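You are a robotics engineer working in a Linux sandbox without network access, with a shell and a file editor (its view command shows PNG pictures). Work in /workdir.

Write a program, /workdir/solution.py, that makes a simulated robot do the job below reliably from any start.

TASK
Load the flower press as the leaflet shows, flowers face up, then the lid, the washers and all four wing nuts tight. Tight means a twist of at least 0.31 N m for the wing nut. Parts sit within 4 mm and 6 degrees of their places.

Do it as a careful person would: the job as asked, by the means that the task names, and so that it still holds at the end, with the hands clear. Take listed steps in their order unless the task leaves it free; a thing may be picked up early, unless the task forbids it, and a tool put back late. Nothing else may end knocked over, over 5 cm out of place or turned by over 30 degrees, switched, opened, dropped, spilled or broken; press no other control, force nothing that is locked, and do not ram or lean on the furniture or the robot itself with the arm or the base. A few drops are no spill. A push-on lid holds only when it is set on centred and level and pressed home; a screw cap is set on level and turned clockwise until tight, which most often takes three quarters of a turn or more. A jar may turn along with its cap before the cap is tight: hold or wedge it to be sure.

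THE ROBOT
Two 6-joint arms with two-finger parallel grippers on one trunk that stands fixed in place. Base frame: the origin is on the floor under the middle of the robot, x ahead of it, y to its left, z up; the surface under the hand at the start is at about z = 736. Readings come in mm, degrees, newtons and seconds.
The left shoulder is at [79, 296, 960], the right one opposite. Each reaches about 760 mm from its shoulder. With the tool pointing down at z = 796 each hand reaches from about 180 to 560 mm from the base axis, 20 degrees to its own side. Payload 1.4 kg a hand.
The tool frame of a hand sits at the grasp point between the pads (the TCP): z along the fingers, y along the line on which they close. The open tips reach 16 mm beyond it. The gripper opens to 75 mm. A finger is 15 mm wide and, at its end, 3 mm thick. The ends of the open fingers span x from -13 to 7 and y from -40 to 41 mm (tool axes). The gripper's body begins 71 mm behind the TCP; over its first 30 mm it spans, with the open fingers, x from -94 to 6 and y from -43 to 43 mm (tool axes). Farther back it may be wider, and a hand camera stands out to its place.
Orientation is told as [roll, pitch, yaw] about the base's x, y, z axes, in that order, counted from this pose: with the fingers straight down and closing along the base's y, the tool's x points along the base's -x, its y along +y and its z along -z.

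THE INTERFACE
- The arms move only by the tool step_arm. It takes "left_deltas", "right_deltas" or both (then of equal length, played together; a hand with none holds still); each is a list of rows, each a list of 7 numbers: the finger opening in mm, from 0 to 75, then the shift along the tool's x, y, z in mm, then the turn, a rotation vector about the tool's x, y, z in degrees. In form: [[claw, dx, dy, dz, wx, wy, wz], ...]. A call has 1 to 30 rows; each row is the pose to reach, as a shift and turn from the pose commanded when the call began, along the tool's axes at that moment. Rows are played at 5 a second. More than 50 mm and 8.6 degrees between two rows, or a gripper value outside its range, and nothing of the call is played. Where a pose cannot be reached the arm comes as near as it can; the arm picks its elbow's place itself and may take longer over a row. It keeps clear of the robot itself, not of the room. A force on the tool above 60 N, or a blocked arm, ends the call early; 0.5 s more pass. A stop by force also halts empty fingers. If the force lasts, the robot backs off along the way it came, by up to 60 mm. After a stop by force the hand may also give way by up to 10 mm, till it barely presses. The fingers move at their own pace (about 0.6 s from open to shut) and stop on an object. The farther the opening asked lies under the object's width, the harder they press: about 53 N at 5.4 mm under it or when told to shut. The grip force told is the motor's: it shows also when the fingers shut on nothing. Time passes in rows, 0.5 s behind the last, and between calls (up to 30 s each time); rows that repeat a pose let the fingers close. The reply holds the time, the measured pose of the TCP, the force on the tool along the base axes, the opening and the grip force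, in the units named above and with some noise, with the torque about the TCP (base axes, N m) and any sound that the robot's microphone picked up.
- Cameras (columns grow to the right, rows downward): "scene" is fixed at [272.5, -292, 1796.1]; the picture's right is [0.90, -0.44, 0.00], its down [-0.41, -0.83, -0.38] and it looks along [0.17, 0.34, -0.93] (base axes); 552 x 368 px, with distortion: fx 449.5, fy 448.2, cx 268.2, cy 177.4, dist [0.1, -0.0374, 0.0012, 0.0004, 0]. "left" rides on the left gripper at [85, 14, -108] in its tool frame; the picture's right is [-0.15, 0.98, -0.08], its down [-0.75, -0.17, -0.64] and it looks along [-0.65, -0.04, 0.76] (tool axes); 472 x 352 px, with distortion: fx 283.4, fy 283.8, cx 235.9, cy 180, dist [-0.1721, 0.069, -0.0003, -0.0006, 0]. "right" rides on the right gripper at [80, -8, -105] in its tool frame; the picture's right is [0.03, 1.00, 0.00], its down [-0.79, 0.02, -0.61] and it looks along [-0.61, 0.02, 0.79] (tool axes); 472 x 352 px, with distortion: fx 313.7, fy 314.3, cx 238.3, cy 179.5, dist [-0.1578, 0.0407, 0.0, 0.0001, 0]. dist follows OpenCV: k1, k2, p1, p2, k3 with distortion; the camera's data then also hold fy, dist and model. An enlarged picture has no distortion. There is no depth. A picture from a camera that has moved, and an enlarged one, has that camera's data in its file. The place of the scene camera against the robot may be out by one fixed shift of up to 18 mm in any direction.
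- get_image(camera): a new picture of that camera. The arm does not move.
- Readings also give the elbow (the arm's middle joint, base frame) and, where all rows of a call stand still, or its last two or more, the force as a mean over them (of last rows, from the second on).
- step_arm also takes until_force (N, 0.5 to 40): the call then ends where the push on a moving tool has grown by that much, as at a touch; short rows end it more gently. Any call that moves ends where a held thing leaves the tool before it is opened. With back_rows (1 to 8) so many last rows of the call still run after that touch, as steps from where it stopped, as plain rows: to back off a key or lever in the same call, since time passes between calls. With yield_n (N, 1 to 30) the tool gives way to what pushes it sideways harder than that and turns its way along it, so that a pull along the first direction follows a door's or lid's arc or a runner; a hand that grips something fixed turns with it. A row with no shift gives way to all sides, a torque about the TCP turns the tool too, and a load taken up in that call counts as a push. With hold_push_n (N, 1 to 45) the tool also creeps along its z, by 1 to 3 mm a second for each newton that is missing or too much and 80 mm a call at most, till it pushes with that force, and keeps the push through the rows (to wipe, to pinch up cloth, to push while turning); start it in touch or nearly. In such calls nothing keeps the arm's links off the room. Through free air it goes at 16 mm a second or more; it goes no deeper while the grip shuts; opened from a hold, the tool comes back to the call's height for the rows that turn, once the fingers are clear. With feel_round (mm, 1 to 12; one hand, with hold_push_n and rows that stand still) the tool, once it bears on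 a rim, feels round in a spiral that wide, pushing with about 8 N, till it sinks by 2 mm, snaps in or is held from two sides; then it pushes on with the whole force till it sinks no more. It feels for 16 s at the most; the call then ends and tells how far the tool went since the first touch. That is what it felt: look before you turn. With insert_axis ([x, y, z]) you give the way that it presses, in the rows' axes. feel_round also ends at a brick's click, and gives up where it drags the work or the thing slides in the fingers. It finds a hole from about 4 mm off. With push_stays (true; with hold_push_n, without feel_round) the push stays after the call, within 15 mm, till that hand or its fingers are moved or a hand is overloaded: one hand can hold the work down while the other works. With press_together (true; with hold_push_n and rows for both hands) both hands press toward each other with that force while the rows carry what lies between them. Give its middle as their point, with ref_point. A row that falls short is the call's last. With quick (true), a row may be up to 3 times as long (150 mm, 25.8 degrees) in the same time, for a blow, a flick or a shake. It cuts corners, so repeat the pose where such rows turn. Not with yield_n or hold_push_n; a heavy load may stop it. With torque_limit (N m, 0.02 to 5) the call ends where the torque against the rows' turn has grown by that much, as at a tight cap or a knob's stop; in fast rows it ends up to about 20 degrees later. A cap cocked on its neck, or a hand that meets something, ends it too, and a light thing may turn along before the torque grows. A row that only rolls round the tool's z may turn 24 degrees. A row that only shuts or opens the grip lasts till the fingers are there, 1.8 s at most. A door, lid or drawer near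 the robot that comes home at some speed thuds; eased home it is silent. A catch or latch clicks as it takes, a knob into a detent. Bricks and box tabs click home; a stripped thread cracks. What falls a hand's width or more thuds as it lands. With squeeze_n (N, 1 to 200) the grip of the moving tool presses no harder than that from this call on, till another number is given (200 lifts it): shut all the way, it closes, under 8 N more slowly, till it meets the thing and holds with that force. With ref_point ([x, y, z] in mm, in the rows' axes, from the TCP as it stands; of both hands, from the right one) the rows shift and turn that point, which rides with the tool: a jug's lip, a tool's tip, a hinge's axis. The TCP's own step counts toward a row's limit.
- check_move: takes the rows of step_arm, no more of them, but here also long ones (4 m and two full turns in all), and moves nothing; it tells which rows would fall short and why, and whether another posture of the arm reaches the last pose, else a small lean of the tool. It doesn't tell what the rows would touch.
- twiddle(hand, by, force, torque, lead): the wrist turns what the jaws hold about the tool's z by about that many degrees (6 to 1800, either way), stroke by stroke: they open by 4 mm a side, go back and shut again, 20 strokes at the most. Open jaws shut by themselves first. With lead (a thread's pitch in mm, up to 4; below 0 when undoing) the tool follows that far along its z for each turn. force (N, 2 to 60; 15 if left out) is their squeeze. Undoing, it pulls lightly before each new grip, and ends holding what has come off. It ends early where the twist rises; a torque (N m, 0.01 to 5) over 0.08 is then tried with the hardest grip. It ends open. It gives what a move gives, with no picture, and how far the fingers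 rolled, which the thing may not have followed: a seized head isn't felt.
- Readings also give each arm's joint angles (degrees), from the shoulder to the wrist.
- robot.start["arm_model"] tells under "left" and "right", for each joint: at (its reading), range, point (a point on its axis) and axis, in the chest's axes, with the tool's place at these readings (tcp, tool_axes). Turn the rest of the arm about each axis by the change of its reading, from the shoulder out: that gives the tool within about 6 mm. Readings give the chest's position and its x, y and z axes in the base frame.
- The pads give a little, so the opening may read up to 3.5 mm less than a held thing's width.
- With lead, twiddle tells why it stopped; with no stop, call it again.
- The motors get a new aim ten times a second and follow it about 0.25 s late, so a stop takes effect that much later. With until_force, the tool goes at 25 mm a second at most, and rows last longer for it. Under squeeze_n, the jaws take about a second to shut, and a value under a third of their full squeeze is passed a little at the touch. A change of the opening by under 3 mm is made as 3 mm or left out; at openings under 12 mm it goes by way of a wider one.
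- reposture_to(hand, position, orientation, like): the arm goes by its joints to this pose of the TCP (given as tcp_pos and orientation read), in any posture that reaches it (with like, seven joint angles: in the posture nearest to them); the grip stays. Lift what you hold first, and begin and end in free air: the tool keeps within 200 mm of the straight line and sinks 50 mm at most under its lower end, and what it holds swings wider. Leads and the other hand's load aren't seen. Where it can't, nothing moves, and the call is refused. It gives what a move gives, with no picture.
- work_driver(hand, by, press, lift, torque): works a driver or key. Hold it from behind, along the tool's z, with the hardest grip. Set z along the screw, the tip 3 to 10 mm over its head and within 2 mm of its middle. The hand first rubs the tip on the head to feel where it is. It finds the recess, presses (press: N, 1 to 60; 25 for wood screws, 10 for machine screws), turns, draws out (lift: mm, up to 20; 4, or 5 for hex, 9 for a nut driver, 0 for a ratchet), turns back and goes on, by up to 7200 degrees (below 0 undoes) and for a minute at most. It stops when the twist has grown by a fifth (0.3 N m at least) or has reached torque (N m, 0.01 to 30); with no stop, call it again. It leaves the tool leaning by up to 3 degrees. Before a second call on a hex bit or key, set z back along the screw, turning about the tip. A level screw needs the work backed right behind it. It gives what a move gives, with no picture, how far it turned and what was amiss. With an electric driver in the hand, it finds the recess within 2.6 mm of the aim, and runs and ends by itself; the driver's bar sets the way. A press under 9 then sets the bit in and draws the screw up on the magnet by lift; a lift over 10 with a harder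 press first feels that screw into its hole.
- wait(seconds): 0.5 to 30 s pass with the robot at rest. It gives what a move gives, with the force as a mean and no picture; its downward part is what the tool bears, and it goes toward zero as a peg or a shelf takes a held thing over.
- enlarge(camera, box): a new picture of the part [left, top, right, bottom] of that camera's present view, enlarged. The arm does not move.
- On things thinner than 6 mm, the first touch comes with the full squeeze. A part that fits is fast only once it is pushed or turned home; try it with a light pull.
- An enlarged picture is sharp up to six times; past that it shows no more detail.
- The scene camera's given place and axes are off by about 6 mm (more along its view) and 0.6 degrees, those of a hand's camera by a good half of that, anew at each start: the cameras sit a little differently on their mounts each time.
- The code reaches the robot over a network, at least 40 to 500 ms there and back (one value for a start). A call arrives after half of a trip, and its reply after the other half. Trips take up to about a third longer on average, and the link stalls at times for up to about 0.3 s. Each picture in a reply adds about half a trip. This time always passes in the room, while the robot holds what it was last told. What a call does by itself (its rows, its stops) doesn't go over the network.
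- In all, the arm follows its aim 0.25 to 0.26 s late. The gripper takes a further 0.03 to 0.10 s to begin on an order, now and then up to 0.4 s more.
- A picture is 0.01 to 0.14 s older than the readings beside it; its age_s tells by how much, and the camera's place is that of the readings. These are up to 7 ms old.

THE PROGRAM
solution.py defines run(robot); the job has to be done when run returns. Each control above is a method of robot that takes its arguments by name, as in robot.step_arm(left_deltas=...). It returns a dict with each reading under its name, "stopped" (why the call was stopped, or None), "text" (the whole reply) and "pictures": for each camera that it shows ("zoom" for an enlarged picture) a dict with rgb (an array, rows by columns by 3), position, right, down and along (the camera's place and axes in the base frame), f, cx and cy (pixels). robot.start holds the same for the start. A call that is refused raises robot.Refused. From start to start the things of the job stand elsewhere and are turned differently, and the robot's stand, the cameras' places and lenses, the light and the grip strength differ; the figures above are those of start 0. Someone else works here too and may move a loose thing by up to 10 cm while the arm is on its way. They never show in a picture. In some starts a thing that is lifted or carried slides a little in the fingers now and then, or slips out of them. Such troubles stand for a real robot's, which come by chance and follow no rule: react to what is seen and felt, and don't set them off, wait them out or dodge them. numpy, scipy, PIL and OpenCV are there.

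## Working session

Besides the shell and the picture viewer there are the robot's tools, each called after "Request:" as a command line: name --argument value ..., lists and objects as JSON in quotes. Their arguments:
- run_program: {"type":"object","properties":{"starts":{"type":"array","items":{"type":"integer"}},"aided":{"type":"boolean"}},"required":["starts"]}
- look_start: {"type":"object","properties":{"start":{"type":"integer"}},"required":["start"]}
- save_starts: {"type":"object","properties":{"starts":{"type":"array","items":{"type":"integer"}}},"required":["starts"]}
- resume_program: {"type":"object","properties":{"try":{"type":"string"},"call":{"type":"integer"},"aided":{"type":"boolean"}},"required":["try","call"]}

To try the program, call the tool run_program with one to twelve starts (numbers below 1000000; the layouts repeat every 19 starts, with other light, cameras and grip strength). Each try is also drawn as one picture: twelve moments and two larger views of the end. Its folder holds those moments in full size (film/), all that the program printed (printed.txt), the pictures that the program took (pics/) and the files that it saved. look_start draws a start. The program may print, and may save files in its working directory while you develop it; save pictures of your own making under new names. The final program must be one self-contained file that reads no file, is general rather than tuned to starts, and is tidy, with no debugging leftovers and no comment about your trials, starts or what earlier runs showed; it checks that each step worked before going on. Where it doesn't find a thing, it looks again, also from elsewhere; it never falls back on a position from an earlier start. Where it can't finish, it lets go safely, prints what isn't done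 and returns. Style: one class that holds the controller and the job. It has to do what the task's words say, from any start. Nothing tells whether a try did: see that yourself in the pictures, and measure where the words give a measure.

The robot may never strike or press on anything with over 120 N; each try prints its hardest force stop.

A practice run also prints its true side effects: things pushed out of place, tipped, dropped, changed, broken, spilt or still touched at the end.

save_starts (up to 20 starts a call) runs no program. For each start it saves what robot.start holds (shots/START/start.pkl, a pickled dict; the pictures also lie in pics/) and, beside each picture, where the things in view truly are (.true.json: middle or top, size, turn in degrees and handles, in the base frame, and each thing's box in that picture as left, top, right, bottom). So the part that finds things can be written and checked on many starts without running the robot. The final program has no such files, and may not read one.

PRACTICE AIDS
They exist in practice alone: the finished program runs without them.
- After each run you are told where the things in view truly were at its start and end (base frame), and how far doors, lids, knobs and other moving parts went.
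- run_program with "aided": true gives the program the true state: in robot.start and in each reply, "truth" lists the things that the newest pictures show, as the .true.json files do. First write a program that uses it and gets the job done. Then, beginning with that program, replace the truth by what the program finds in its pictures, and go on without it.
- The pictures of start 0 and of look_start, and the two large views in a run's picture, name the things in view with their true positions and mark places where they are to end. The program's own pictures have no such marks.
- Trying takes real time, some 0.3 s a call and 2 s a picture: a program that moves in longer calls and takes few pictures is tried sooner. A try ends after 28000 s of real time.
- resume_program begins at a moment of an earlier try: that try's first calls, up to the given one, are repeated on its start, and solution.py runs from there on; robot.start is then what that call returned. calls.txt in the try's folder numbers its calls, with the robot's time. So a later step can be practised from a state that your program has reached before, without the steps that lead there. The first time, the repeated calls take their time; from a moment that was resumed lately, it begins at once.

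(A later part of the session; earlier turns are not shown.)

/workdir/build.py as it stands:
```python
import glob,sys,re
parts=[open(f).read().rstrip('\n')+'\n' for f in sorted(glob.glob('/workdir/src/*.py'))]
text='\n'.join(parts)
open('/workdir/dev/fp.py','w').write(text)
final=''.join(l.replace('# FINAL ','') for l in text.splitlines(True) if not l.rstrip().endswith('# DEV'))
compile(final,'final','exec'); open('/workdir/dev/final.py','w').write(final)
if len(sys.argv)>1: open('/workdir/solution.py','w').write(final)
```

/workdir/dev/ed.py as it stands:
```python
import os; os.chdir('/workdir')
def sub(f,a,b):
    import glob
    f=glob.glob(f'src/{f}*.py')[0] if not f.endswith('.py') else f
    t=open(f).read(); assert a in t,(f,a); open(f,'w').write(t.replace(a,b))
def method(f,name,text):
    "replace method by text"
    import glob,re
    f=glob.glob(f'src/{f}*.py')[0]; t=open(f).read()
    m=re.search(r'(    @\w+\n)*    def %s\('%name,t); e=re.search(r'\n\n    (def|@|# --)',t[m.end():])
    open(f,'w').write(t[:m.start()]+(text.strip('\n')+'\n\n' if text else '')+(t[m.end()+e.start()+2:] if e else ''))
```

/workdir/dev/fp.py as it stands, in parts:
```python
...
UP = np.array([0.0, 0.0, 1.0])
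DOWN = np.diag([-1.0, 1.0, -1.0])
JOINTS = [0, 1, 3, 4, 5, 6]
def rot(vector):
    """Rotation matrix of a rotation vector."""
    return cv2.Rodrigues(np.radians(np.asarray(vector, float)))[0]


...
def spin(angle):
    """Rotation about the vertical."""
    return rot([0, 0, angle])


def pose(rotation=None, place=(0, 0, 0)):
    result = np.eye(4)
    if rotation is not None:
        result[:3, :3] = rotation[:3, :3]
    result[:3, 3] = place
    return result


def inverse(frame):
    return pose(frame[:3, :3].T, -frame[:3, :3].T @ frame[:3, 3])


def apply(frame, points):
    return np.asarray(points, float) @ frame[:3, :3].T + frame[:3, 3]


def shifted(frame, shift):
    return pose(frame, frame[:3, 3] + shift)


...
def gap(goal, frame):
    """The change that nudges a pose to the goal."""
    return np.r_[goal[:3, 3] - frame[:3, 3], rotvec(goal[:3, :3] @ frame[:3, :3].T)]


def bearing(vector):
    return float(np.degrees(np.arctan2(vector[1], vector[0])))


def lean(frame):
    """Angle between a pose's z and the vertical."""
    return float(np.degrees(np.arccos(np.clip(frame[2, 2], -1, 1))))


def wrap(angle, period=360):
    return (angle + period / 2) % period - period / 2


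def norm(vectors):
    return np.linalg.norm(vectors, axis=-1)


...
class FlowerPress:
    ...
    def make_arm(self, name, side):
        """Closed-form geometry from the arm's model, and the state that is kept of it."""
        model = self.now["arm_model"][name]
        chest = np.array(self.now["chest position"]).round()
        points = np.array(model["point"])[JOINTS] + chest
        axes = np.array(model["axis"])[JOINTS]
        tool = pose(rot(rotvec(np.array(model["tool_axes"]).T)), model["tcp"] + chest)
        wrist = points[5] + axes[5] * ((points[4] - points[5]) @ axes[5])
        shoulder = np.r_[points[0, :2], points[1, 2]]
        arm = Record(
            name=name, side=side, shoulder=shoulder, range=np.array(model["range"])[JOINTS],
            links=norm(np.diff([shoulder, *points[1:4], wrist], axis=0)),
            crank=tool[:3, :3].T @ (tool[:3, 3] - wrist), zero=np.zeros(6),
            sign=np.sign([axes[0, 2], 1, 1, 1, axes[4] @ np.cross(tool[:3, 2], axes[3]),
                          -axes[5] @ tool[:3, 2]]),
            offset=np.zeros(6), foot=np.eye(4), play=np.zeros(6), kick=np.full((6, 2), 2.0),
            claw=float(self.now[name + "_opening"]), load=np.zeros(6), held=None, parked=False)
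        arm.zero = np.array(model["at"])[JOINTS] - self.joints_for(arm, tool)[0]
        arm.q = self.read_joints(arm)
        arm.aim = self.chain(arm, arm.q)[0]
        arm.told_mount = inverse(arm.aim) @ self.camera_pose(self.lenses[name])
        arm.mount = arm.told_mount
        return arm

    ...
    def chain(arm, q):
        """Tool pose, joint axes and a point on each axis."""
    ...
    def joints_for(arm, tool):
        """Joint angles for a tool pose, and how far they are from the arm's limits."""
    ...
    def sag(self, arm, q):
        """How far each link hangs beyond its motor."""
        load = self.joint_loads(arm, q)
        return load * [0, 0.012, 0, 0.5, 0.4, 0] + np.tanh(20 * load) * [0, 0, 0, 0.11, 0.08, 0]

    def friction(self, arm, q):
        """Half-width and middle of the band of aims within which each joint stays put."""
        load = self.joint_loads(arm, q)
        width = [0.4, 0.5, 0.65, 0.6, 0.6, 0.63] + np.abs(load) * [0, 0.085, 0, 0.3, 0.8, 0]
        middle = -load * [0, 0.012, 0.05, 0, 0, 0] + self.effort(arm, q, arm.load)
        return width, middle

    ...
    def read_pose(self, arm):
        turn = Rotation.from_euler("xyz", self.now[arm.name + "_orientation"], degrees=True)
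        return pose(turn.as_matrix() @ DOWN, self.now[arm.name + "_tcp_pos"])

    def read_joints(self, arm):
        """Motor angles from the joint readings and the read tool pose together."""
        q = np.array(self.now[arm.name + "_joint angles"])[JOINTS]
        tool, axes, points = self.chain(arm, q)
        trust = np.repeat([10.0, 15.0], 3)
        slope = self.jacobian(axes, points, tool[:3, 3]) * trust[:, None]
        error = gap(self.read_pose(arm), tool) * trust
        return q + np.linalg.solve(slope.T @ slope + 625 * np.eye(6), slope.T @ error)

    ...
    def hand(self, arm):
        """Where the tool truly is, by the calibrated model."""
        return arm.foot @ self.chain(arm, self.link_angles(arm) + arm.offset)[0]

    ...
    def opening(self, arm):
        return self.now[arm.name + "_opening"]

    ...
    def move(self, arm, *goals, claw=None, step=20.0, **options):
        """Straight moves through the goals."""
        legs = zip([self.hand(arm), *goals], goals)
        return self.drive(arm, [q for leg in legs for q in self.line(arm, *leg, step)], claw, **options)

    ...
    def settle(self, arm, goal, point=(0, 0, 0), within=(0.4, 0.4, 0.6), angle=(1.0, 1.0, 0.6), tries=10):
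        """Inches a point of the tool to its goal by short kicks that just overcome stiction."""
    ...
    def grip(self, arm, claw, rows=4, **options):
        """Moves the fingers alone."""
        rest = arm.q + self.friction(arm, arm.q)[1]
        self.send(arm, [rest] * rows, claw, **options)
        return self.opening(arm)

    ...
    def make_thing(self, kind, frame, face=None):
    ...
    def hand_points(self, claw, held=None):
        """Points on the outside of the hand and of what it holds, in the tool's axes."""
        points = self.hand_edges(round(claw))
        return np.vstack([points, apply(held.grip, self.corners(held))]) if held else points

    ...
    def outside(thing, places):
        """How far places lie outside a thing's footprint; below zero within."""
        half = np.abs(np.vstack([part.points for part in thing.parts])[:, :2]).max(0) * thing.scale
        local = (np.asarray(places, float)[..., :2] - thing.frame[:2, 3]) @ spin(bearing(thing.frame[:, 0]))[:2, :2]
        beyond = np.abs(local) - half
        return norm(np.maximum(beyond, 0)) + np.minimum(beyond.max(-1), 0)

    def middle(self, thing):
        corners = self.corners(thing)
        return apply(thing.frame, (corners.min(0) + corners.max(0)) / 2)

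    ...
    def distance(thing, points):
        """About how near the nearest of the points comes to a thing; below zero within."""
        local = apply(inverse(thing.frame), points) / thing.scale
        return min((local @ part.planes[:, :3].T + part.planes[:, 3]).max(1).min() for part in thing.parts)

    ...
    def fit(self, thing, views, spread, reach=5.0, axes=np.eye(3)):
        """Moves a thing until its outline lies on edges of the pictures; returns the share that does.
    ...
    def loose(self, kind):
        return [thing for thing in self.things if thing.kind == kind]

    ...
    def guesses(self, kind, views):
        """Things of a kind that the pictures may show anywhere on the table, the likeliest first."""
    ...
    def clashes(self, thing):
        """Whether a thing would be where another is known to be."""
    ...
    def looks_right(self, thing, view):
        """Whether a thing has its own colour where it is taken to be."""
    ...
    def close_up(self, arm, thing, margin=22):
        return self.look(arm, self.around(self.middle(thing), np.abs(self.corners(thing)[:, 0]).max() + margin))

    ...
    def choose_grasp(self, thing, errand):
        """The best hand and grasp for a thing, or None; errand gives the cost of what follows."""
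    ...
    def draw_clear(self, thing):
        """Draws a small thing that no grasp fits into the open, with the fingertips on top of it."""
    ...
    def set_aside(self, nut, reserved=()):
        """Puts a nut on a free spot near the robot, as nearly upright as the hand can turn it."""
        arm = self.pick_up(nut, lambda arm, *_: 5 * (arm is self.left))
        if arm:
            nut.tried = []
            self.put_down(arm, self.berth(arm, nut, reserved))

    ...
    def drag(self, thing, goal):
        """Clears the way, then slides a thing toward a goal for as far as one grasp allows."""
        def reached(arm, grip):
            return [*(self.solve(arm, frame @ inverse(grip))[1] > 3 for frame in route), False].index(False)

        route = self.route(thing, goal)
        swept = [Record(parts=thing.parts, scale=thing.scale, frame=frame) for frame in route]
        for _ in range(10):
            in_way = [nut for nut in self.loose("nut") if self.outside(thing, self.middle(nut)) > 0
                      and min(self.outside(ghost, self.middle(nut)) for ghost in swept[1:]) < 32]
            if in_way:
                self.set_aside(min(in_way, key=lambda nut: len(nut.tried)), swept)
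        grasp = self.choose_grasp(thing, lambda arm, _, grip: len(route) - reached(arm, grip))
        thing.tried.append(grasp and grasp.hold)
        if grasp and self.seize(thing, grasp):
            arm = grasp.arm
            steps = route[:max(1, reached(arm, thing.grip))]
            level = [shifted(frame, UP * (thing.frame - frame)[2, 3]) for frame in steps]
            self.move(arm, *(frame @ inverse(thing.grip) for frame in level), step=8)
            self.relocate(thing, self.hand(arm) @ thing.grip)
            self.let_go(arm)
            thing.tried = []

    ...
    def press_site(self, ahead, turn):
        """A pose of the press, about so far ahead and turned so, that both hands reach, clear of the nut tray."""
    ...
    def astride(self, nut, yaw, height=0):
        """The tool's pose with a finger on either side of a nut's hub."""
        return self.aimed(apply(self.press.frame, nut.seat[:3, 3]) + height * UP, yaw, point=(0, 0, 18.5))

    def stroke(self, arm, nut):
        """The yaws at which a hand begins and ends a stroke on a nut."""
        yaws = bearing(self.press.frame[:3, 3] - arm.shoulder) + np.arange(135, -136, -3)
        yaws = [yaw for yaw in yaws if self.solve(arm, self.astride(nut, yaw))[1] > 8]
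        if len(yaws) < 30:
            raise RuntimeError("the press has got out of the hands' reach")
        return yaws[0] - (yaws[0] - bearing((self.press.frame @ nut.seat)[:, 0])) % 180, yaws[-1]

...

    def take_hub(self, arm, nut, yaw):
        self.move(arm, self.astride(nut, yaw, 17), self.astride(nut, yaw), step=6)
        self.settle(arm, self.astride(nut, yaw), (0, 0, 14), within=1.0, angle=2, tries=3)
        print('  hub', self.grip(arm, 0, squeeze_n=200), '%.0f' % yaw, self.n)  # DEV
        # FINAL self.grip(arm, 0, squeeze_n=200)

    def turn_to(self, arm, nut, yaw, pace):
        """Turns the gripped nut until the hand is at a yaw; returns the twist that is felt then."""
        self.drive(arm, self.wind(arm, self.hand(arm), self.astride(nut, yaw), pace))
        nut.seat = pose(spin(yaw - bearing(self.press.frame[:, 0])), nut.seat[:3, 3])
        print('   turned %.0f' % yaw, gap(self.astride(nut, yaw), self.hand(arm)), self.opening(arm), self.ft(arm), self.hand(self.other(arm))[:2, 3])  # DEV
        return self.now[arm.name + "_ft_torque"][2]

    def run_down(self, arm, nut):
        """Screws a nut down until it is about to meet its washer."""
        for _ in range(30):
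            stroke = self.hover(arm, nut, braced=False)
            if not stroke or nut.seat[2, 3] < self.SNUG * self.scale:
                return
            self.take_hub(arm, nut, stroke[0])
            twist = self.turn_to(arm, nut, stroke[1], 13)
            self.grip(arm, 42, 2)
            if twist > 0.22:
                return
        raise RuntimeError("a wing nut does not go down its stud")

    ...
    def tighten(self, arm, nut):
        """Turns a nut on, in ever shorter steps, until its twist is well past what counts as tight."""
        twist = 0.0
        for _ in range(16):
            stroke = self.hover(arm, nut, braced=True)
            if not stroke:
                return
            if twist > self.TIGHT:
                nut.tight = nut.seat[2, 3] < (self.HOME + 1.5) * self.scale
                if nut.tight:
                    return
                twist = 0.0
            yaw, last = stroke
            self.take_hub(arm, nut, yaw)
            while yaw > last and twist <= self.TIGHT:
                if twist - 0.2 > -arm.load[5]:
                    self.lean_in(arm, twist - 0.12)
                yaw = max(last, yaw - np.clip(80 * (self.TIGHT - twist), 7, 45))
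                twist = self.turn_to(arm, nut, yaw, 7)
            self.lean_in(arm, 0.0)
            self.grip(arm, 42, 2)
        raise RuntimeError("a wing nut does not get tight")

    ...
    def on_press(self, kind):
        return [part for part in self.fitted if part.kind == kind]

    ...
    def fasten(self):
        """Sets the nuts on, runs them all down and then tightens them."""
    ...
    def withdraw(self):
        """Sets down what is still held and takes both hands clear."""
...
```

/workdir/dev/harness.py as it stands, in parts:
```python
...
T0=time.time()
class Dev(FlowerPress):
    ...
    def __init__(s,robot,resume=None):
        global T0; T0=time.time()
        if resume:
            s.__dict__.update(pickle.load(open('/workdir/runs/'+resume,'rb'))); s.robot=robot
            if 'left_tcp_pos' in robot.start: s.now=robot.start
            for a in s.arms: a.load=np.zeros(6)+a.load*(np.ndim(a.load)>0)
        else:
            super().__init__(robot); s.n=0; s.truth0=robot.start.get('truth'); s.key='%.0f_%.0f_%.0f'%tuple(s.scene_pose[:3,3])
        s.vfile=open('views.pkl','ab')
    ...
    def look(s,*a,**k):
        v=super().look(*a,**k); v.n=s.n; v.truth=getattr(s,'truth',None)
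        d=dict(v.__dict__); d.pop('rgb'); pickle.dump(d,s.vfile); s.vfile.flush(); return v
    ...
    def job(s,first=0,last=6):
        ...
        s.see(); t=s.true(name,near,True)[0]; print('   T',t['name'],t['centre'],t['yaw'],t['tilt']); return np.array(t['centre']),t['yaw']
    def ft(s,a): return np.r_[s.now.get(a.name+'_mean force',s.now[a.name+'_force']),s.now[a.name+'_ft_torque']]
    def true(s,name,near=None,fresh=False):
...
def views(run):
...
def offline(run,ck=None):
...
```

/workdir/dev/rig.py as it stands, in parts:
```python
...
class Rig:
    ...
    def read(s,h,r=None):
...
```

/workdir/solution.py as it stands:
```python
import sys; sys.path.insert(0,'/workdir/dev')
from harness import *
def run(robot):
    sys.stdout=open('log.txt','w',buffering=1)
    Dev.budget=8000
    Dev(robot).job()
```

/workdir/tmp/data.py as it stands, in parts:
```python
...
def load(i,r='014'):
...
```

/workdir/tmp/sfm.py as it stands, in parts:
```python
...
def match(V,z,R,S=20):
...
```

```bash
cd /workdir && cat > tmp/e1.py <<'EOF'
import sys; sys.path.insert(0,'/workdir/dev')
from ed import *
method('85','see_nut','''
    def see_nut(self, arm, nut):
        """Measures a nut's turn, and its height against the stud's tip; tells whether it is on the stud."""
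        nut.frame = self.press.frame @ nut.seat
        view, found = self.close_up(arm, nut, 6), []
        for yaw in sorted(range(-90, 90, 15), key=abs):
            nut.frame = self.press.frame @ nut.seat @ pose(spin(yaw))
            found.append((self.fit(nut, [view], [1, 1, 0, 0, 0, 6], 3), nut.frame))
            if found[-1][0] > 0.82:
                break
        support, nut.frame = max(found, key=lambda pair: pair[0])
        if support < 0.68 or not self.looks_right(nut, view):
            print('   no nut %.2f' % support)  # DEV
            return False
        seen, stud = nut.frame, self.make_thing("stud", self.press.frame @ pose(None, nut.seat[:3, 3] * [1, 1, 0]))
        nut.seat = pose(inverse(self.press.frame) @ seen, np.minimum(nut.seat[:3, 3], self.STARTED * self.scale))
        nut.frame = self.press.frame @ nut.seat
        if self.fit(stud, [view], [0.7, 0.7, 0, 0, 0, 0], 1.5) < 0.5:
            print('   no tip')  # DEV
            return False
        ray = seen[:3, 3] + 9 * UP - view.frame[:3, 3]
        nut.frame = shifted(seen, ray * ((stud.frame - seen)[:2, 3] @ ray[:2]) / (ray[:2] @ ray[:2]))
        seat = inverse(self.press.frame) @ nut.frame
        print('   nut %.2f' % support, seat[:3, 3] / self.scale, '%.1f' % bearing(seat[:, 0]), 'press', self.press.frame[:3, 3], '%.1f' % bearing(self.press.frame[:, 0]), self.n)  # DEV
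        if norm(self.STUDS * self.scale - seat[:2, 3]).min() > 3:
            return False
        nut.seat = seat
        return True
''')
EOF
python3 tmp/e1.py && python3 build.py && cat > tmp/t1.py <<'EOF'
import sys; sys.path.insert(0,'/workdir/dev')
from harness import *
run=sys.argv[1]; ck=int(sys.argv[2]); lo,hi=int(sys.argv[3]),int(sys.argv[4])
s=offline(run,ck); V=views(run)
import re
L=open(f'runs/{run}/log.txt').read().split('\n')
ns=[]
for l in L:
    m=re.match(r'   nut [\d.]+ [\d.]+ \[(.*?)\] \S+ press \[(.*?)\] (\S+) (\d+)',l)
    if m and lo<=int(m[4])<=hi: ns.append((int(m[4]),np.array(m[1].split(),float),np.array(m[2].split(),float),float(m[3])))
for n,seat,pp,py in ns:
    s.press.frame=pose(spin(py),pp)
    nut=min(s.on_press('nut'),key=lambda t:norm(t.seat[:2,3]-seat[:2]))
    v=V[n]; s.close_up=lambda *a,v=v:v; s.n=n
    arm=s.left if v.name=='left' else s.right
    ok=s.see_nut(arm,nut)
    T=[t for t in v.truth if 'nut' in t['name'] and 'tray' not in t['name']]
    t=min(T,key=lambda t:norm(np.array(t['centre'][:2])-nut.frame[:2,3]))
    print('      truth',t['centre'],t['yaw'], ok)
EOF
python3 tmp/t1.py 028_start8 1087 1100 1448
```

```text
   nut 0.93 [-52.86 -29.79  64.14] 74.4 press [359.9  -12.19 744.31] 107.4 1108
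      truth [402.0, -43.0, 818.0] -177.0 True
   nut 0.90 [-52.5  -28.11  66.85] -3.2 press [358.53 -11.41 744.66] 107.1 1118
      truth [402.0, -43.0, 818.0] 105.0 True
   nut 0.91 [-52.33 -28.14  66.18] -0.4 press [358.16 -12.27 744.57] 106.3 1126
      truth [401.0, -44.0, 817.0] -73.0 True
   nut 0.92 [-52.29 -28.15  65.67] 2.9 press [358.4  -13.63 744.6 ] 105.7 1134
      truth [400.0, -46.0, 817.0] 110.0 True
   nut 0.92 [-52.26 -28.16  65.11] 0.9 press [358.54 -13.31 744.66] 106.3 1144
      truth [401.0, -45.0, 816.0] -71.0 True
   nut 0.92 [-52.23 -28.45  64.5 ] 2.1 press [359.8  -14.66 744.76] 106.0 1153
      truth [402.0, -46.0, 816.0] 110.0 True
   nut 0.90 [-52.22 -28.07  64.08] 4.6 press [359.68 -15.47 744.59] 106.2 1161
      truth [402.0, -46.0, 816.0] -67.0 True
   nut 0.89 [-52.12 -28.37  63.54] 7.5 press [359.21 -15.03 744.46] 106.0 1169
      truth [402.0, -47.0, 815.0] 116.0 True
   nut 0.90 [-52.19 -28.68  63.1 ] 12.8 press [359.45 -16.48 744.66] 105.5 1177
      truth [402.0, -48.0, 815.0] -61.0 True
   nut 0.91 [-51.78 -28.33  62.44] 15.0 press [360.2  -18.19 745.25] 104.4 1192
      truth [401.0, -51.0, 814.0] 120.0 True
   nut 0.93 [-52.09  29.48  66.86] -1.4 press [359.91 -18.9  745.52] 103.8 1243
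      truth [401.0, -52.0, 814.0] -60.0 True
   nut 0.92 [-52.27  29.63  66.41] -0.5 press [360.34 -18.94 745.09] 104.0 1252
      truth [401.0, -52.0, 814.0] -60.0 True
   nut 0.91 [-52.2   29.68  65.8 ] 1.4 press [359.46 -19.93 744.91] 102.8 1260
      truth [399.0, -53.0, 814.0] -61.0 True
   nut 0.92 [-52.41  28.99  65.3 ] 3.9 press [358.86 -19.82 744.94] 102.6 1268
      truth [399.0, -54.0, 814.0] -61.0 True
   nut 0.91 [-52.4   29.5   64.77] 5.8 press [357.85 -19.38 745.08] 101.5 1278
      truth [397.0, -55.0, 814.0] -62.0 True
   nut 0.91 [-52.39  29.72  64.27] 9.1 press [357.54 -20.31 745.  ] 100.6 1286
      truth [396.0, -55.0, 814.0] -63.0 True
   nut 0.92 [-52.56  29.62  63.8 ] 11.9 press [357.58 -20.   744.86] 100.1 1296
      truth [395.0, -55.0, 814.0] -64.0 True
   nut 0.89 [-52.62  29.24  63.33] 15.6 press [357.21 -19.92 744.83] 100.1 1304
      truth [395.0, -55.0, 814.0] -63.0 True
   nut 0.89 [-52.53  29.64  62.73] 21.8 press [356.28 -20.   744.85] 99.4 1313
      truth [394.0, -56.0, 814.0] -64.0 True
   nut 0.91 [-51.92  28.91  62.18] 24.5 press [365.18 -31.09 744.87] 82.6 1322
      truth [389.0, -76.0, 814.0] -81.0 True
   nut 0.90 [-51.95  28.93  62.18] 25.1 press [364.6  -30.04 745.04] 82.7 1325
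      truth [389.0, -76.0, 814.0] -81.0 True
   nut 0.93 [-52.13  29.36  61.8 ] 27.8 press [365.59 -31.69 745.1 ] 82.2 1334
      truth [388.0, -77.0, 814.0] -82.0 True
   nut 0.92 [-51.92  28.55  61.38] 29.7 press [365.26 -33.17 745.  ] 79.5 1342
      truth [386.0, -79.0, 814.0] -84.0 True
   nut 0.90 [-51.82  29.99  60.98] 81.2 press [361.57 -17.41 745.54] 107.0 1378
      truth [404.0, -49.0, 814.0] -58.0 True
```

```bash
cd /workdir && sed -n 546,614p runs/028_start8/log.txt | cut -c1-190
```

```text
  hub 12.2 103 1273
   turned -77 [ 1.48  1.07  1.07  0.14 -0.35 -0.7 ] 12.2 [-0.2  -0.4  -1.7   0.06 -0.21  0.05] [251.4  431.94]
   nut 0.91 0.00 [-51.94  28.93  66.64] -179.6 press [357.85 -19.38 745.08] 101.5 1278
  hub 12.2 102 1281
   turned -77 [ 0.73  1.69  1.03  0.1  -0.28 -0.5 ] 12.2 [ 0.9   1.2  -2.    0.04 -0.15  0.09] [251.4  431.94]
   nut 0.90 0.00 [-51.94  28.93  66.64] -178.3 press [357.54 -20.31 745.  ] 100.6 1286
  hub 11.9 102 1291
   turned -77 [ 0.44  1.12  0.87 -0.02 -0.24 -0.84] 11.9 [ 1.    0.6  -1.8   0.06 -0.12  0.08] [251.4  431.94]
   nut 0.89 0.00 [-51.94  28.93  66.64] -177.3 press [357.58 -20.   744.86] 100.1 1296
  hub 11.5 103 1299
   turned -77 [ 0.42  1.2   0.78  0.25 -0.21 -0.52] 11.5 [ 0.4  -0.5  -0.4   0.02 -0.16  0.06] [251.4  431.94]
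   nut 0.86 0.00 [-51.94  28.93  66.64] -176.9 press [357.21 -19.92 744.83] 100.1 1304
  hub 11.5 103 1308
   turned -77 [ 1.23  1.81  1.23  0.08 -0.26 -0.54] 11.5 [ 1.3   0.4  -0.1   0.04 -0.07  0.06] [251.4  431.94]
   nut 0.87 0.00 [-51.94  28.93  66.64] -176.9 press [356.28 -20.   744.85] 99.4 1313
  hub 10.8 103 1317
   turned -77 [ 4.73  3.6  -3.29  0.04 -1.01 -0.79] 2.4 [-0.4  -1.7   1.5   0.1  -0.03  0.07] [251.4  431.94]
   spot base 0.28 0.93 [365.18 -31.09 784.73] 83 0
   nut 0.88 0.00 [-51.94  28.93  66.64] -176.1 press [365.18 -31.09 744.87] 82.6 1322
   nut 0.85 0.00 [-51.94  28.93  66.64] -176.1 press [364.6  -30.04 745.04] 82.7 1325
  hub 10.8 87 1329
   turned -76 [-0.22  0.68 -1.67 -0.05 -0.02 -0.98] 4.5 [-0.7   0.2  -0.6  -0.04 -0.01  0.1 ] [251.4  431.94]
   nut 0.88 0.00 [-51.94  28.93  66.64] -158.4 press [365.59 -31.69 745.1 ] 82.2 1334
  hub 4.5 104 1337
   turned -75 [ 1.27  1.34 -0.39  0.17 -0.37 -0.99] 4.5 [ 0.6  -0.6   0.3  -0.01 -0.08  0.11] [251.4  431.94]
   nut 0.87 0.00 [-51.94  28.93  66.64] -157.7 press [365.26 -33.17 745.  ] 79.5 1342
  hub 4.5 102 1345
   turned -76 [-0.95  0.73 -0.02 -0.22 -0.01 -1.1 ] 4.9 [-0.8   0.4  -1.4   0.   -0.11  0.1 ] [251.4  431.94]
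   spot base 0.15 0.48 [376.76 -58.49 784.74] 27 0
   spot base 0.15 0.44 [382.4  -73.71 784.78] 17 0
   spot base 0.15 0.35 [343.74   7.16 784.67] 27 0
   spot base 0.14 0.45 [374.37 -54.02 784.78] 28 0
   spot base 0.14 0.57 [400.75 -71.86 784.8 ] 27 0
   spot base 0.13 0.43 [390.88 -69.44 784.79] 33 0
   spot base 0.13 0.31 [354.66 -68.22 784.76] 41 0
   spot base 0.12 0.29 [349.13 -70.77 784.81] 132 0
   spot base 0.37 0.88 [386.65 -78.52 784.67] 27 0
grasp base [386.65 -78.52 784.67] ('right', [(0, 0, 67), 270, 0, 0, 0], 45, '2.8')
   spot base 0.29 0.85 [388.16 -79.3  785.59] 27 0
   settled [ 0.07 -0.18 -0.32  0.22 -0.04  0.02] [26.65 33.81 96.05 49.45 84.29 90.9 ]
   settled [ 0.18 -0.26 -0.34  0.22 -0.04  0.05] [26.65 33.81 96.05 49.45 84.29 90.9 ]
  seized 24.5 [-0.39  0.17  0.39 -0.22  0.04 -0.04]
   spot base 0.42 0.86 [361.83 -16.81 784.62] 107 0
   nut 0.78 0.00 [-51.94  28.93  66.64] -155.2 press [361.57 -17.41 745.54] 107.0 1378
  hub 4.5 132 1381
   turned -77 [ 0.03 -0.4   0.78 -0.29 -0.19 -1.41] 4.5 [-0.2  -0.1   0.3   0.06 -0.13  0.17] [251.4  431.94]
   spot base 0.18 0.45 [391.84 -41.32 784.78] 39 0
   spot base 0.18 0.46 [398.42 -54.85 784.82] 33 0
   spot base 0.13 0.37 [332.41   5.54 784.78] 39 0
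   spot base 0.13 0.37 [335.84   8.33 784.74] 39 0
   spot base 0.12 0.31 [375.15 -53.48 784.7 ] 49 0
   spot base 0.33 0.89 [405.31 -58.7  784.76] 40 0
grasp base [405.31 -58.7  784.76] ('right', [(0, 0, 67), 270, 0, 0, 0], 45, '2.8')
   spot base 0.31 0.86 [406.79 -59.42 785.12] 40 0
   settled [ 0.05 -0.14 -0.46  0.03 -0.27  0.13] [27.9  41.42 83.29 54.79 84.01 79.7 ]
   settled [ 0.33 -0.46 -0.44  0.03 -0.27  0.11] [27.9  41.42 83.29 54.79 84.01 79.7 ]
  seized 24.5 [-0.57  0.26  0.39 -0.03  0.27 -0.09]
   spot base 0.46 0.87 [362.63 -13.75 784.55] 108 0
   no nut 0.66
   spot base 0.50 0.86 [362.25 -13.47 784.51] 108 0
   no nut 0.67
   spot base 0.47 0.87 [362.68 -13.62 784.63] 108 0
   no nut 0.63
   spot base 0.44 0.87 [362.33 -13.39 784.65] 108 0
   no nut 0.64
   spot base 0.45 0.87 [362.94 -13.15 784.68] 108 0
   no nut 0.66
   spot base 0.45 0.87 [362.62 -13.5  784.63] 108 0
CK run_down 1448 t=1869 real=2480
```

```bash
cd /workdir && for k in 1 3 4 6; do echo == $k; grep -n "  hub" runs/028_start$k/log.txt | awk '{printf "%s ", $3}'; echo; grep "CK" runs/028_start$k/log.txt | tail -6; done; echo; grep -n "  hub" runs/028_start8/log.txt | awk '{printf "%s ", $3}'
```

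```text
== 1
11.9 12.1 12.1 11.7 11.2 11.2 11.0 4.0 2.4 4.2 28.6 28.8 29.0 29.0 28.8 28.6 28.2 26.8 17.4 4.2 28.6 28.6 28.2 27.3 4.2 4.4 4.2 4.2 4.2 2.2 
CK STEP close_press 857 t=1161 real=1299
CK nut 908 t=1233 real=1380
CK nut 940 t=1277 real=1432
CK nut 995 t=1345 real=1506
CK nut 1091 t=1476 real=1674
CK fail 1658 t=2640 real=3626
== 3
12.3 11.4 11.2 2.5 11.2 11.5 11.2 4.3 4.3 0.0 11.8 11.7 
CK nut 1108 t=1542 real=1790
CK nut 1143 t=1588 real=1841
CK nut 1180 t=1640 real=1898
CK nut 1216 t=1689 real=1955
CK run_down 1416 t=2116 real=2551
CK fail 1450 t=2189 real=2689
== 4
13.0 13.3 13.3 13.0 13.0 12.2 12.2 11.9 12.2 11.9 11.9 4.7 
CK STEP close_press 901 t=1161 real=1212
CK nut 932 t=1198 real=1257
CK nut 963 t=1235 real=1300
CK nut 1063 t=1372 real=1436
CK nut 1127 t=1457 real=1521
CK fail 1262 t=1702 real=1902
== 6
12.2 12.5 12.2 11.9 11.0 11.3 15.4 4.3 16.2 7.8 10.7 10.7 4.6 20.0 18.0 11.9 11.9 12.2 12.2 4.6 2.6 4.3 11.3 29.0 27.5 15.4 10.7 28.4 4.3 4.1 4.3 4.3 4.3 4.3 4.3 4.3 10.7 4.3 4.6 4.3 4.3 4.3 4.3 4.3 4.3 4.3 4.3 
CK nut 2833 t=3324 real=3907
CK nut 2865 t=3369 real=3959
CK nut 2901 t=3419 real=4024
CK run_down 3149 t=3910 real=4790
CK run_down 3258 t=4107 real=5070
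CK fail 4127 t=5739 real=8001

12.9 12.6 12.6 12.2 11.9 11.9 11.9 11.5 11.5 11.2 12.2 12.6 12.2 12.2 12.2 11.9 11.5 11.5 10.8 10.8 4.5 4.5 4.5 12.2 12.6 12.2 12.2 12.2 11.9 11.9 11.5 11.5 4.9 10.8 11.2 4.5 4.9 4.9 12.2 12.6 12.2 12.2 11.9 12.2 11.9 11.5 11.9 4.5 4.5 4.5 4.9 4.9 4.5 4.5 4.5 
```

```bash
cd /workdir && cat > tmp/e2.py <<'EOF'
import sys; sys.path.insert(0,'/workdir/dev')
from ed import *
method('85','take_hub','''
    def take_hub(self, arm, nut, yaw):
        """Grips a nut across its hub; tells whether the fingers are as far apart as the hub is wide."""
        self.move(arm, self.astride(nut, yaw, 17), self.astride(nut, yaw), step=6)
        self.settle(arm, self.astride(nut, yaw), (0, 0, 14), within=1.0, angle=2, tries=3)
        self.grip(arm, 0, squeeze_n=200)
        print('  hub', self.opening(arm), '%.0f' % yaw, self.n)  # DEV
        return 11 < self.opening(arm) / self.scale < 15.5
''')
sub('85','''            self.take_hub(arm, nut, stroke[0])
            twist = self.turn_to(arm, nut, stroke[1], 13)
''','''            twist = self.take_hub(arm, nut, stroke[0]) and self.turn_to(arm, nut, stroke[1], 13)
''')
sub('85','''            self.take_hub(arm, nut, yaw)
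            while yaw > last and twist <= self.TIGHT:
''','''            gripped = self.take_hub(arm, nut, yaw)
            while gripped and yaw > last and twist <= self.TIGHT:
''')
sub('70','''        route = self.route(thing, goal)
''','''        def in_way(nut):
            room = [self.outside(ghost, self.middle(nut)) for ghost in (thing, *swept[1:])]
            cramped = room[-1] < 45 + lean(nut.frame) / 2 and None not in nut.tried
            return room[0] > 0 and (min(room[1:]) < 32 or cramped)

        route = self.route(thing, goal)
''')
sub('70','''            in_way = [nut for nut in self.loose("nut") if self.outside(thing, self.middle(nut)) > 0
                      and min(self.outside(ghost, self.middle(nut)) for ghost in swept[1:]) < 32]
            if in_way:
                self.set_aside(min(in_way, key=lambda nut: len(nut.tried)), swept)
''','''            for nut in sorted(filter(in_way, self.loose("nut")), key=lambda nut: len(nut.tried))[:1]:
                self.set_aside(nut, swept)
''')
EOF
python3 tmp/e2.py && python3 build.py && ls tmp/*.py | head -80 && grep -n "hub\|turned\|lean\|brace" runs/027*/log.txt | head -50
```

```text
tmp/a.py
tmp/b.py
tmp/c.py
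tmp/cal.py
tmp/d.py
tmp/data.py
tmp/e.py
tmp/e1.py
tmp/e2.py
tmp/fit1.py
tmp/fit2.py
tmp/fit3.py
tmp/mont.py
tmp/mont2.py
tmp/plot.py
tmp/reach.py
tmp/sfm.py
tmp/shape.py
tmp/shape2.py
tmp/shape3.py
tmp/sheet.py
tmp/t.py
tmp/t1.py
tmp/tr.py
tmp/w1.py
tmp/w2.py
tmp/w3.py
tmp/w4.py
```

```bash
cd /workdir && cat > dev/mock.py <<'EOF'
from harness import *
class Mock:
    class Refused(Exception): pass
    def __init__(m,s): m.s=s; m.aim={a.name:a.aim for a in s.arms}; m.q={a.name:a.q.copy() for a in s.arms}; m.t=s.now['time_s']; m.claw={a.name:a.claw for a in s.arms}; m.rows=0; m.trace=[]
    def reply(m):
        s=m.s; r=dict(s.now); r['stopped']=None; r['text']=''; r['time_s']=m.t; r.pop('truth',None)
        for a in s.arms:
            q=m.q[a.name]; T=s.chain(a,q)[0]; j=np.zeros(7); j[JOINTS]=q
            r[a.name+'_joint angles']=j.round(1).tolist(); r[a.name+'_tcp_pos']=T[:3,3].round(1).tolist()
            r[a.name+'_orientation']=Rotation.from_matrix(T[:3,:3]@DOWN).as_euler('xyz',degrees=True).round(1).tolist()
            r[a.name+'_opening']=m.width(a); r[a.name+'_ft_torque']=[0,0,m.twist(a)]
        return r
    def width(m,a): return m.claw[a.name]
    def twist(m,a): return 0.05
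    def moved(m,a,T0,T1): pass
    def step_arm(m,quick=False,**k):
        s=m.s
        for a in s.arms:
            rows=k.get(a.name+'_deltas')
            if not rows: continue
            assert 1<=len(rows)<=30
            R=np.array(rows); assert np.isfinite(R).all(); D=np.diff(np.vstack([np.zeros(7),R]),axis=0)
            base=m.aim[a.name]
            for r in rows:
                new=base@pose(rot(r[4:]),r[1:4]); g=gap(new,m.aim[a.name]); f=3 if quick else 1
                assert norm(g[:3])<=50*f and norm(g[3:])<=8.6*f,(g,quick)
                m.aim[a.name]=new; m.claw[a.name]=r[0]
                qa=s.joints_for(a,new)[0]; q=m.q[a.name]; w,mid=s.friction(a,q)
                q1=np.clip(q,qa-mid-w,qa-mid+w); m.q[a.name]=q1
                H=lambda q:a.foot@s.chain(a,q+s.sag(a,q)+a.offset)[0]
                m.moved(a,H(q),H(q1)); m.trace.append((s.n,a.name,H(q1),m.width(a),q1))
            n=len(rows)
        m.t+=0.2*n+0.5+0.3; m.rows+=n
        return m.reply()
    def wait(m,seconds): m.t+=seconds; return m.reply()
    def reposture_to(m,hand,**k):
        a=getattr(m.s,hand); m.aim[hand]=m.s.chain(a,m.q[hand])[0]; return m.reply()
EOF
cat > tmp/t2.py <<'EOF'
import sys; sys.path.insert(0,'/workdir/dev')
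from mock import *
s=offline(sys.argv[1],int(sys.argv[2])); Dev.budget=1e9
for t in s.fitted+s.things: t.rests=[(0,0)]
Z={id(n):62.0 for n in s.on_press('nut')}
class M(Mock):
    def nut(m,a):
        T=s.hand(a); p=apply(T,(0,0,16))
        for n in s.on_press('nut'):
            c=apply(s.press.frame,n.seat[:3,3])
            if norm((c-p)[:2])<6 and p[2]<c[2]+9 and m.claw[a.name]<10: return n
    def width(m,a): return 12.4 if m.nut(a) else m.claw[a.name]
    def twist(m,a):
        n=m.nut(a)
        if not n: return 0.05
        z=Z[id(n)]; return 0.06+max(0,59.65-z)*0.486+max(0,58.7-z)*360*0.03
    def moved(m,a,T0,T1):
        n=m.nut(a)
        if n: Z[id(n)]+=gap(T1,T0)[5]/360
s.robot=M(s)
s.look=lambda *a,**k:None; s.see_press=lambda v:True; s.mark=lambda n:print('MARK',n,s.n,s.now['time_s'])
def see_nut(arm,nut):
    nut.seat[2,3]=Z[id(nut)]*s.scale; nut.frame=s.press.frame@nut.seat; print('see',Z[id(nut)]); return True
s.see_nut=see_nut
site=s.press_site(*s.FOR_TURNING)
if abs(wrap(bearing(site[:,0])-bearing(s.press.frame[:,0])))>90: site=site@pose(spin(180))
s.press.frame=site; print(site[:3,3],bearing(site[:,0]))
s.fasten(); s.withdraw()
# clearances
tr=s.robot.trace; last={}
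worst=[]
for n,name,T,c,q in tr:
    last[name]=(T,c)
    if len(last)==2:
        (A,ca),(B,cb)=last['left'],last['right']
        pa,pb=apply(A,s.hand_points(ca)),apply(B,s.hand_points(cb))
        d=norm(pa[:,None]-pb[None]).min()
        worst.append((d,n))
print('hands',sorted(worst)[:3])
cl=[(s.distance(s.press,apply(T,s.hand_points(c))),n,name) for n,name,T,c,q in tr]
print('press',sorted(cl)[:5], sorted(set((round(c[0]),c[1],c[2]) for c in cl if c[0]<1))[:20])
EOF
python3 tmp/t2.py 028_start8 1087 | cut -c1-170 | tail -90
```

```text
  [1301 step_arm] ['']
  [1302 step_arm] ['']
   turned 93 [ 0.08  0.34 -0.07  0.08  0.01  0.01] 12.4 [1.26 1.8  0.17 0.   0.   0.5 ] [392.72  78.06]
  [1303 step_arm] ['']
   turned 84 [ 0.03  0.33  0.01  0.1  -0.    0.  ] 12.4 [1.26 1.8  0.17 0.   0.   0.51] [392.72  78.06]
  [1304 step_arm] ['']
   turned 75 [ 0.04  0.32 -0.01  0.11  0.01 -0.  ] 12.4 [1.26 1.8  0.17 0.   0.   0.6 ] [392.72  78.06]
  [1305 step_arm] ['']
  [1306 step_arm] ['']
   turned 68 [ 0.1   0.21 -0.07  0.1   0.03  0.03] 12.4 [1.26 1.8  0.17 0.   0.   0.82] [392.72  78.06]
  [1307 step_arm] ['']
  [1308 step_arm] ['']
  [1309 step_arm] ['']
see 58.67365361170228
MARK tighten 1309 1807.3000000000022
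  [1310 step_arm] ['']
see 59.98456626027062
  [1311 step_arm] ['']
  [1312 step_arm] ['']
  hub 12.4 104 1312
  [1313 step_arm] ['']
   turned 59 [-0.01  0.4  -0.06  0.1   0.03 -0.01] 12.4 [1.26 1.8  0.17 0.   0.   0.06] [392.72  78.06]
  [1314 step_arm] ['']
   turned 14 [ 0.06  0.33  0.01  0.09 -0.01  0.03] 12.4 [1.26 1.8  0.17 0.   0.   0.06] [392.72  78.06]
  [1315 step_arm] ['']
   turned -31 [ 0.22  0.21 -0.03  0.06 -0.05 -0.03] 12.4 [1.26 1.8  0.17 0.   0.   0.08] [392.72  78.06]
  [1316 step_arm] ['']
   turned -74 [ 0.28  0.25  0.09  0.07 -0.07  0.03] 12.4 [1.26 1.8  0.17 0.   0.   0.14] [392.72  78.06]
  [1317 step_arm] ['']
   turned -76 [ 0.25  0.34  0.03  0.07 -0.08  0.02] 12.4 [1.26 1.8  0.17 0.   0.   0.14] [392.72  78.06]
  [1318 step_arm] ['']
  [1319 step_arm] ['']
  [1320 step_arm] ['']
see 59.48446202989301
  [1321 step_arm] ['']
  [1322 step_arm] ['']
  hub 12.4 104 1322
  [1323 step_arm] ['']
   turned 66 [ 0.    0.34  0.01  0.09  0.02 -0.04] 12.4 [1.26 1.8  0.17 0.   0.   0.19] [392.72  78.06]
  [1324 step_arm] ['']
   turned 31 [ 0.1   0.23 -0.04  0.09  0.01 -0.  ] 12.4 [1.26 1.8  0.17 0.   0.   0.24] [392.72  78.06]
  [1325 step_arm] ['']
  [1326 step_arm] ['']
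   turned 1 [ 0.16  0.21 -0.04  0.07 -0.    0.04] 12.4 [1.26 1.8  0.17 0.   0.   0.28] [392.72  78.06]
  [1327 step_arm] ['']
   turned -26 [ 0.25  0.19 -0.01  0.06 -0.05 -0.01] 12.4 [1.26 1.8  0.17 0.   0.   0.32] [392.72  78.06]
  [1328 step_arm] ['']
   turned -50 [ 0.36  0.15  0.05  0.05 -0.06 -0.05] 12.4 [1.26 1.8  0.17 0.   0.   0.35] [392.72  78.06]
  [1329 step_arm] ['']
  [1330 step_arm] ['']
   turned -72 [ 0.41  0.17 -0.    0.07 -0.08 -0.03] 12.4 [1.26 1.8  0.17 0.   0.   0.38] [392.72  78.06]
  [1331 step_arm] ['']
   turned -76 [ 0.29  0.14 -0.01  0.07 -0.08 -0.03] 12.4 [1.26 1.8  0.17 0.   0.   0.38] [392.72  78.06]
  [1332 step_arm] ['']
  [1333 step_arm] ['']
  [1334 step_arm] ['']
see 58.98439760975083
  [1335 step_arm] ['']
  [1336 step_arm] ['']
  hub 12.4 104 1336
  [1337 step_arm] ['']
  [1338 step_arm] ['']
   turned 85 [0.15 0.21 0.04 0.1  0.   0.02] 12.4 [1.26 1.8  0.17 0.   0.   0.41] [392.72  78.06]
  [1339 step_arm] ['']
   turned 68 [0.08 0.22 0.   0.09 0.02 0.01] 12.4 [1.26 1.8  0.17 0.   0.   0.43] [392.72  78.06]
  [1340 step_arm] ['']
   turned 53 [ 0.1   0.21 -0.06  0.09  0.02  0.08] 12.4 [1.26 1.8  0.17 0.   0.   0.45] [392.72  78.06]
  [1341 step_arm] ['']
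   turned 40 [-0.1   0.02  0.04  0.05  0.08  0.08] 12.4 [1.26 1.8  0.17 0.   0.   0.47] [392.72  78.06]
  [1342 step_arm] ['']
  [1343 step_arm] ['']
   turned 28 [ 0.04  0.16 -0.01  0.09  0.01  0.1 ] 12.4 [1.26 1.8  0.17 0.   0.   0.49] [392.72  78.06]
  [1344 step_arm] ['']
   turned 17 [ 0.08  0.19 -0.01  0.08 -0.01  0.06] 12.4 [1.26 1.8  0.17 0.   0.   0.5 ] [392.72  78.06]
  [1345 step_arm] ['']
   turned 8 [ 0.15  0.14 -0.03  0.08 -0.02  0.08] 12.4 [1.26 1.8  0.17 0.   0.   0.51] [392.72  78.06]
  [1346 step_arm] ['']
   turned -1 [ 0.14  0.21 -0.04  0.06 -0.01  0.08] 12.4 [1.26 1.8  0.17 0.   0.   0.61] [392.72  78.06]
  [1347 step_arm] ['']
  [1348 step_arm] ['']
   turned -8 [ 0.22  0.15 -0.01  0.09 -0.05  0.17] 12.4 [1.26 1.8  0.17 0.   0.   0.83] [392.72  78.06]
  [1349 step_arm] ['']
  [1350 step_arm] ['']
  [1351 step_arm] ['']
see 58.67262526589616
MARK tighten 1351 1892.7000000000025
  [1352 step_arm] ['']
  [1353 step_arm] ['']
hands [(np.float64(24.087577010335384), 1280), (np.float64(24.17356267926241), 1269), (np.float64(24.6124399711302), 1280)]
press [(np.float64(1.0266837642368785), 1258, 'left'), (np.float64(1.0422154623981328), 1258, 'left'), (np.float64(1.0423156641418103), 1258, 'left'), (np.float64(1.04231
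```

```bash
cd /workdir && cat > tmp/t3.py <<'EOF'
import sys; sys.path.insert(0,'/workdir/dev')
from mock import *
s=offline('028_start5',1070); V=views('028_start5')
for t in s.fitted+s.things: t.rests=[(0,0)]
print([(t.kind,t.frame[:3,3].round()) for t in s.things])
vs=[V[n] for n in V if 1073<=n<=1094]; print(len(vs))
t=time.time()
for g in s.guesses('nut',vs): print(g.frame[:3,3], s.clashes(g))
print(time.time()-t)
s=offline('028_start2',1025); Dev.budget=1e9
for t in s.fitted+s.things: t.rests=[(0,0)]
print([(t.kind,t.frame[:3,3].round(),round(lean(t.frame))) for t in s.things])
s.robot=Mock(s)
for n in s.loose('nut'):
    t=time.time(); print(s.choose_grasp(n,lambda *_:0) is not None, time.time()-t)
    if not s.choose_grasp(n,lambda *_:0):
        s.draw_clear(n); print(time.time()-t)
EOF
python3 tmp/t3.py | cut -c1-220 | tail -50
```

```text
[('tray', array([542., 311., 744.])), ('tray', array([ 579., -183.,  744.])), ('base', array([346.,  -8., 743.]))]
11
[ 378.5  -139.5   743.69] False
0.2114863395690918
[('tray', array([502., 333., 737.]), 0), ('tray', array([ 523., -161.,  738.]), 0), ('base', array([343.,  -4., 736.]), 0), ('nut', array([390., -65., 745.]), 92)]
grasp nut [399.31 -64.21 745.01] None
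False 0.17807936668395996
grasp nut [399.31 -64.21 745.01] None
grasp nut [406.25 -24.82 745.01] None
grasp nut [368.66 -89.92 745.01] ('right', [(0, 0, 9), 220, 0, 0, 0], 40.0, '30.5')
grasp nut [379.31 -98.85 745.01] ('right', [(0, 0, 9), 20, 0, 35, 0], 35.0, '30.7')
grasp nut [ 392.36 -103.6   745.01] None
draw 3.7 [-20.   -34.64   0.  ] (59.99999999999999, 180.0)
  [1026 step_arm] ['']
  [1027 step_arm] ['']
1.766096591949463
```

```bash
cd /workdir && cat > tmp/e3.py <<'EOF'
import sys; sys.path.insert(0,'/workdir/dev')
from ed import *
sub('85','''                twist = self.turn_to(arm, nut, yaw, 7)
''','''                twist = self.turn_to(arm, nut, yaw, 7)
                self.tell(arm, nut)  # DEV
''')
sub('dev/harness.py','''    def ft(s,a):''','''    def tell(s,arm,nut):
        if not s.truth0: return
        s.look(arm); p=apply(s.press.frame,nut.seat[:3,3])
        print('      T',[(t['centre'],t['yaw']) for t in s.true('lid',None,True)[:1]+s.true('nut',p,True)[:1]],arm.load[5])
    def ft(s,a):''')
EOF
python3 tmp/e3.py && python3 build.py && cat > solution.py <<'EOF'
import sys
sys.path.insert(0,'/workdir/dev')
from harness import *
def run(robot):
    sys.stdout=open('log.txt','w',buffering=1)
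    Dev.budget=5600
    Dev(robot).job()
EOF
ls cache | wc -l; ls STOP
```

```text
8ls: cannot access 'STOP': No such file or directory
```

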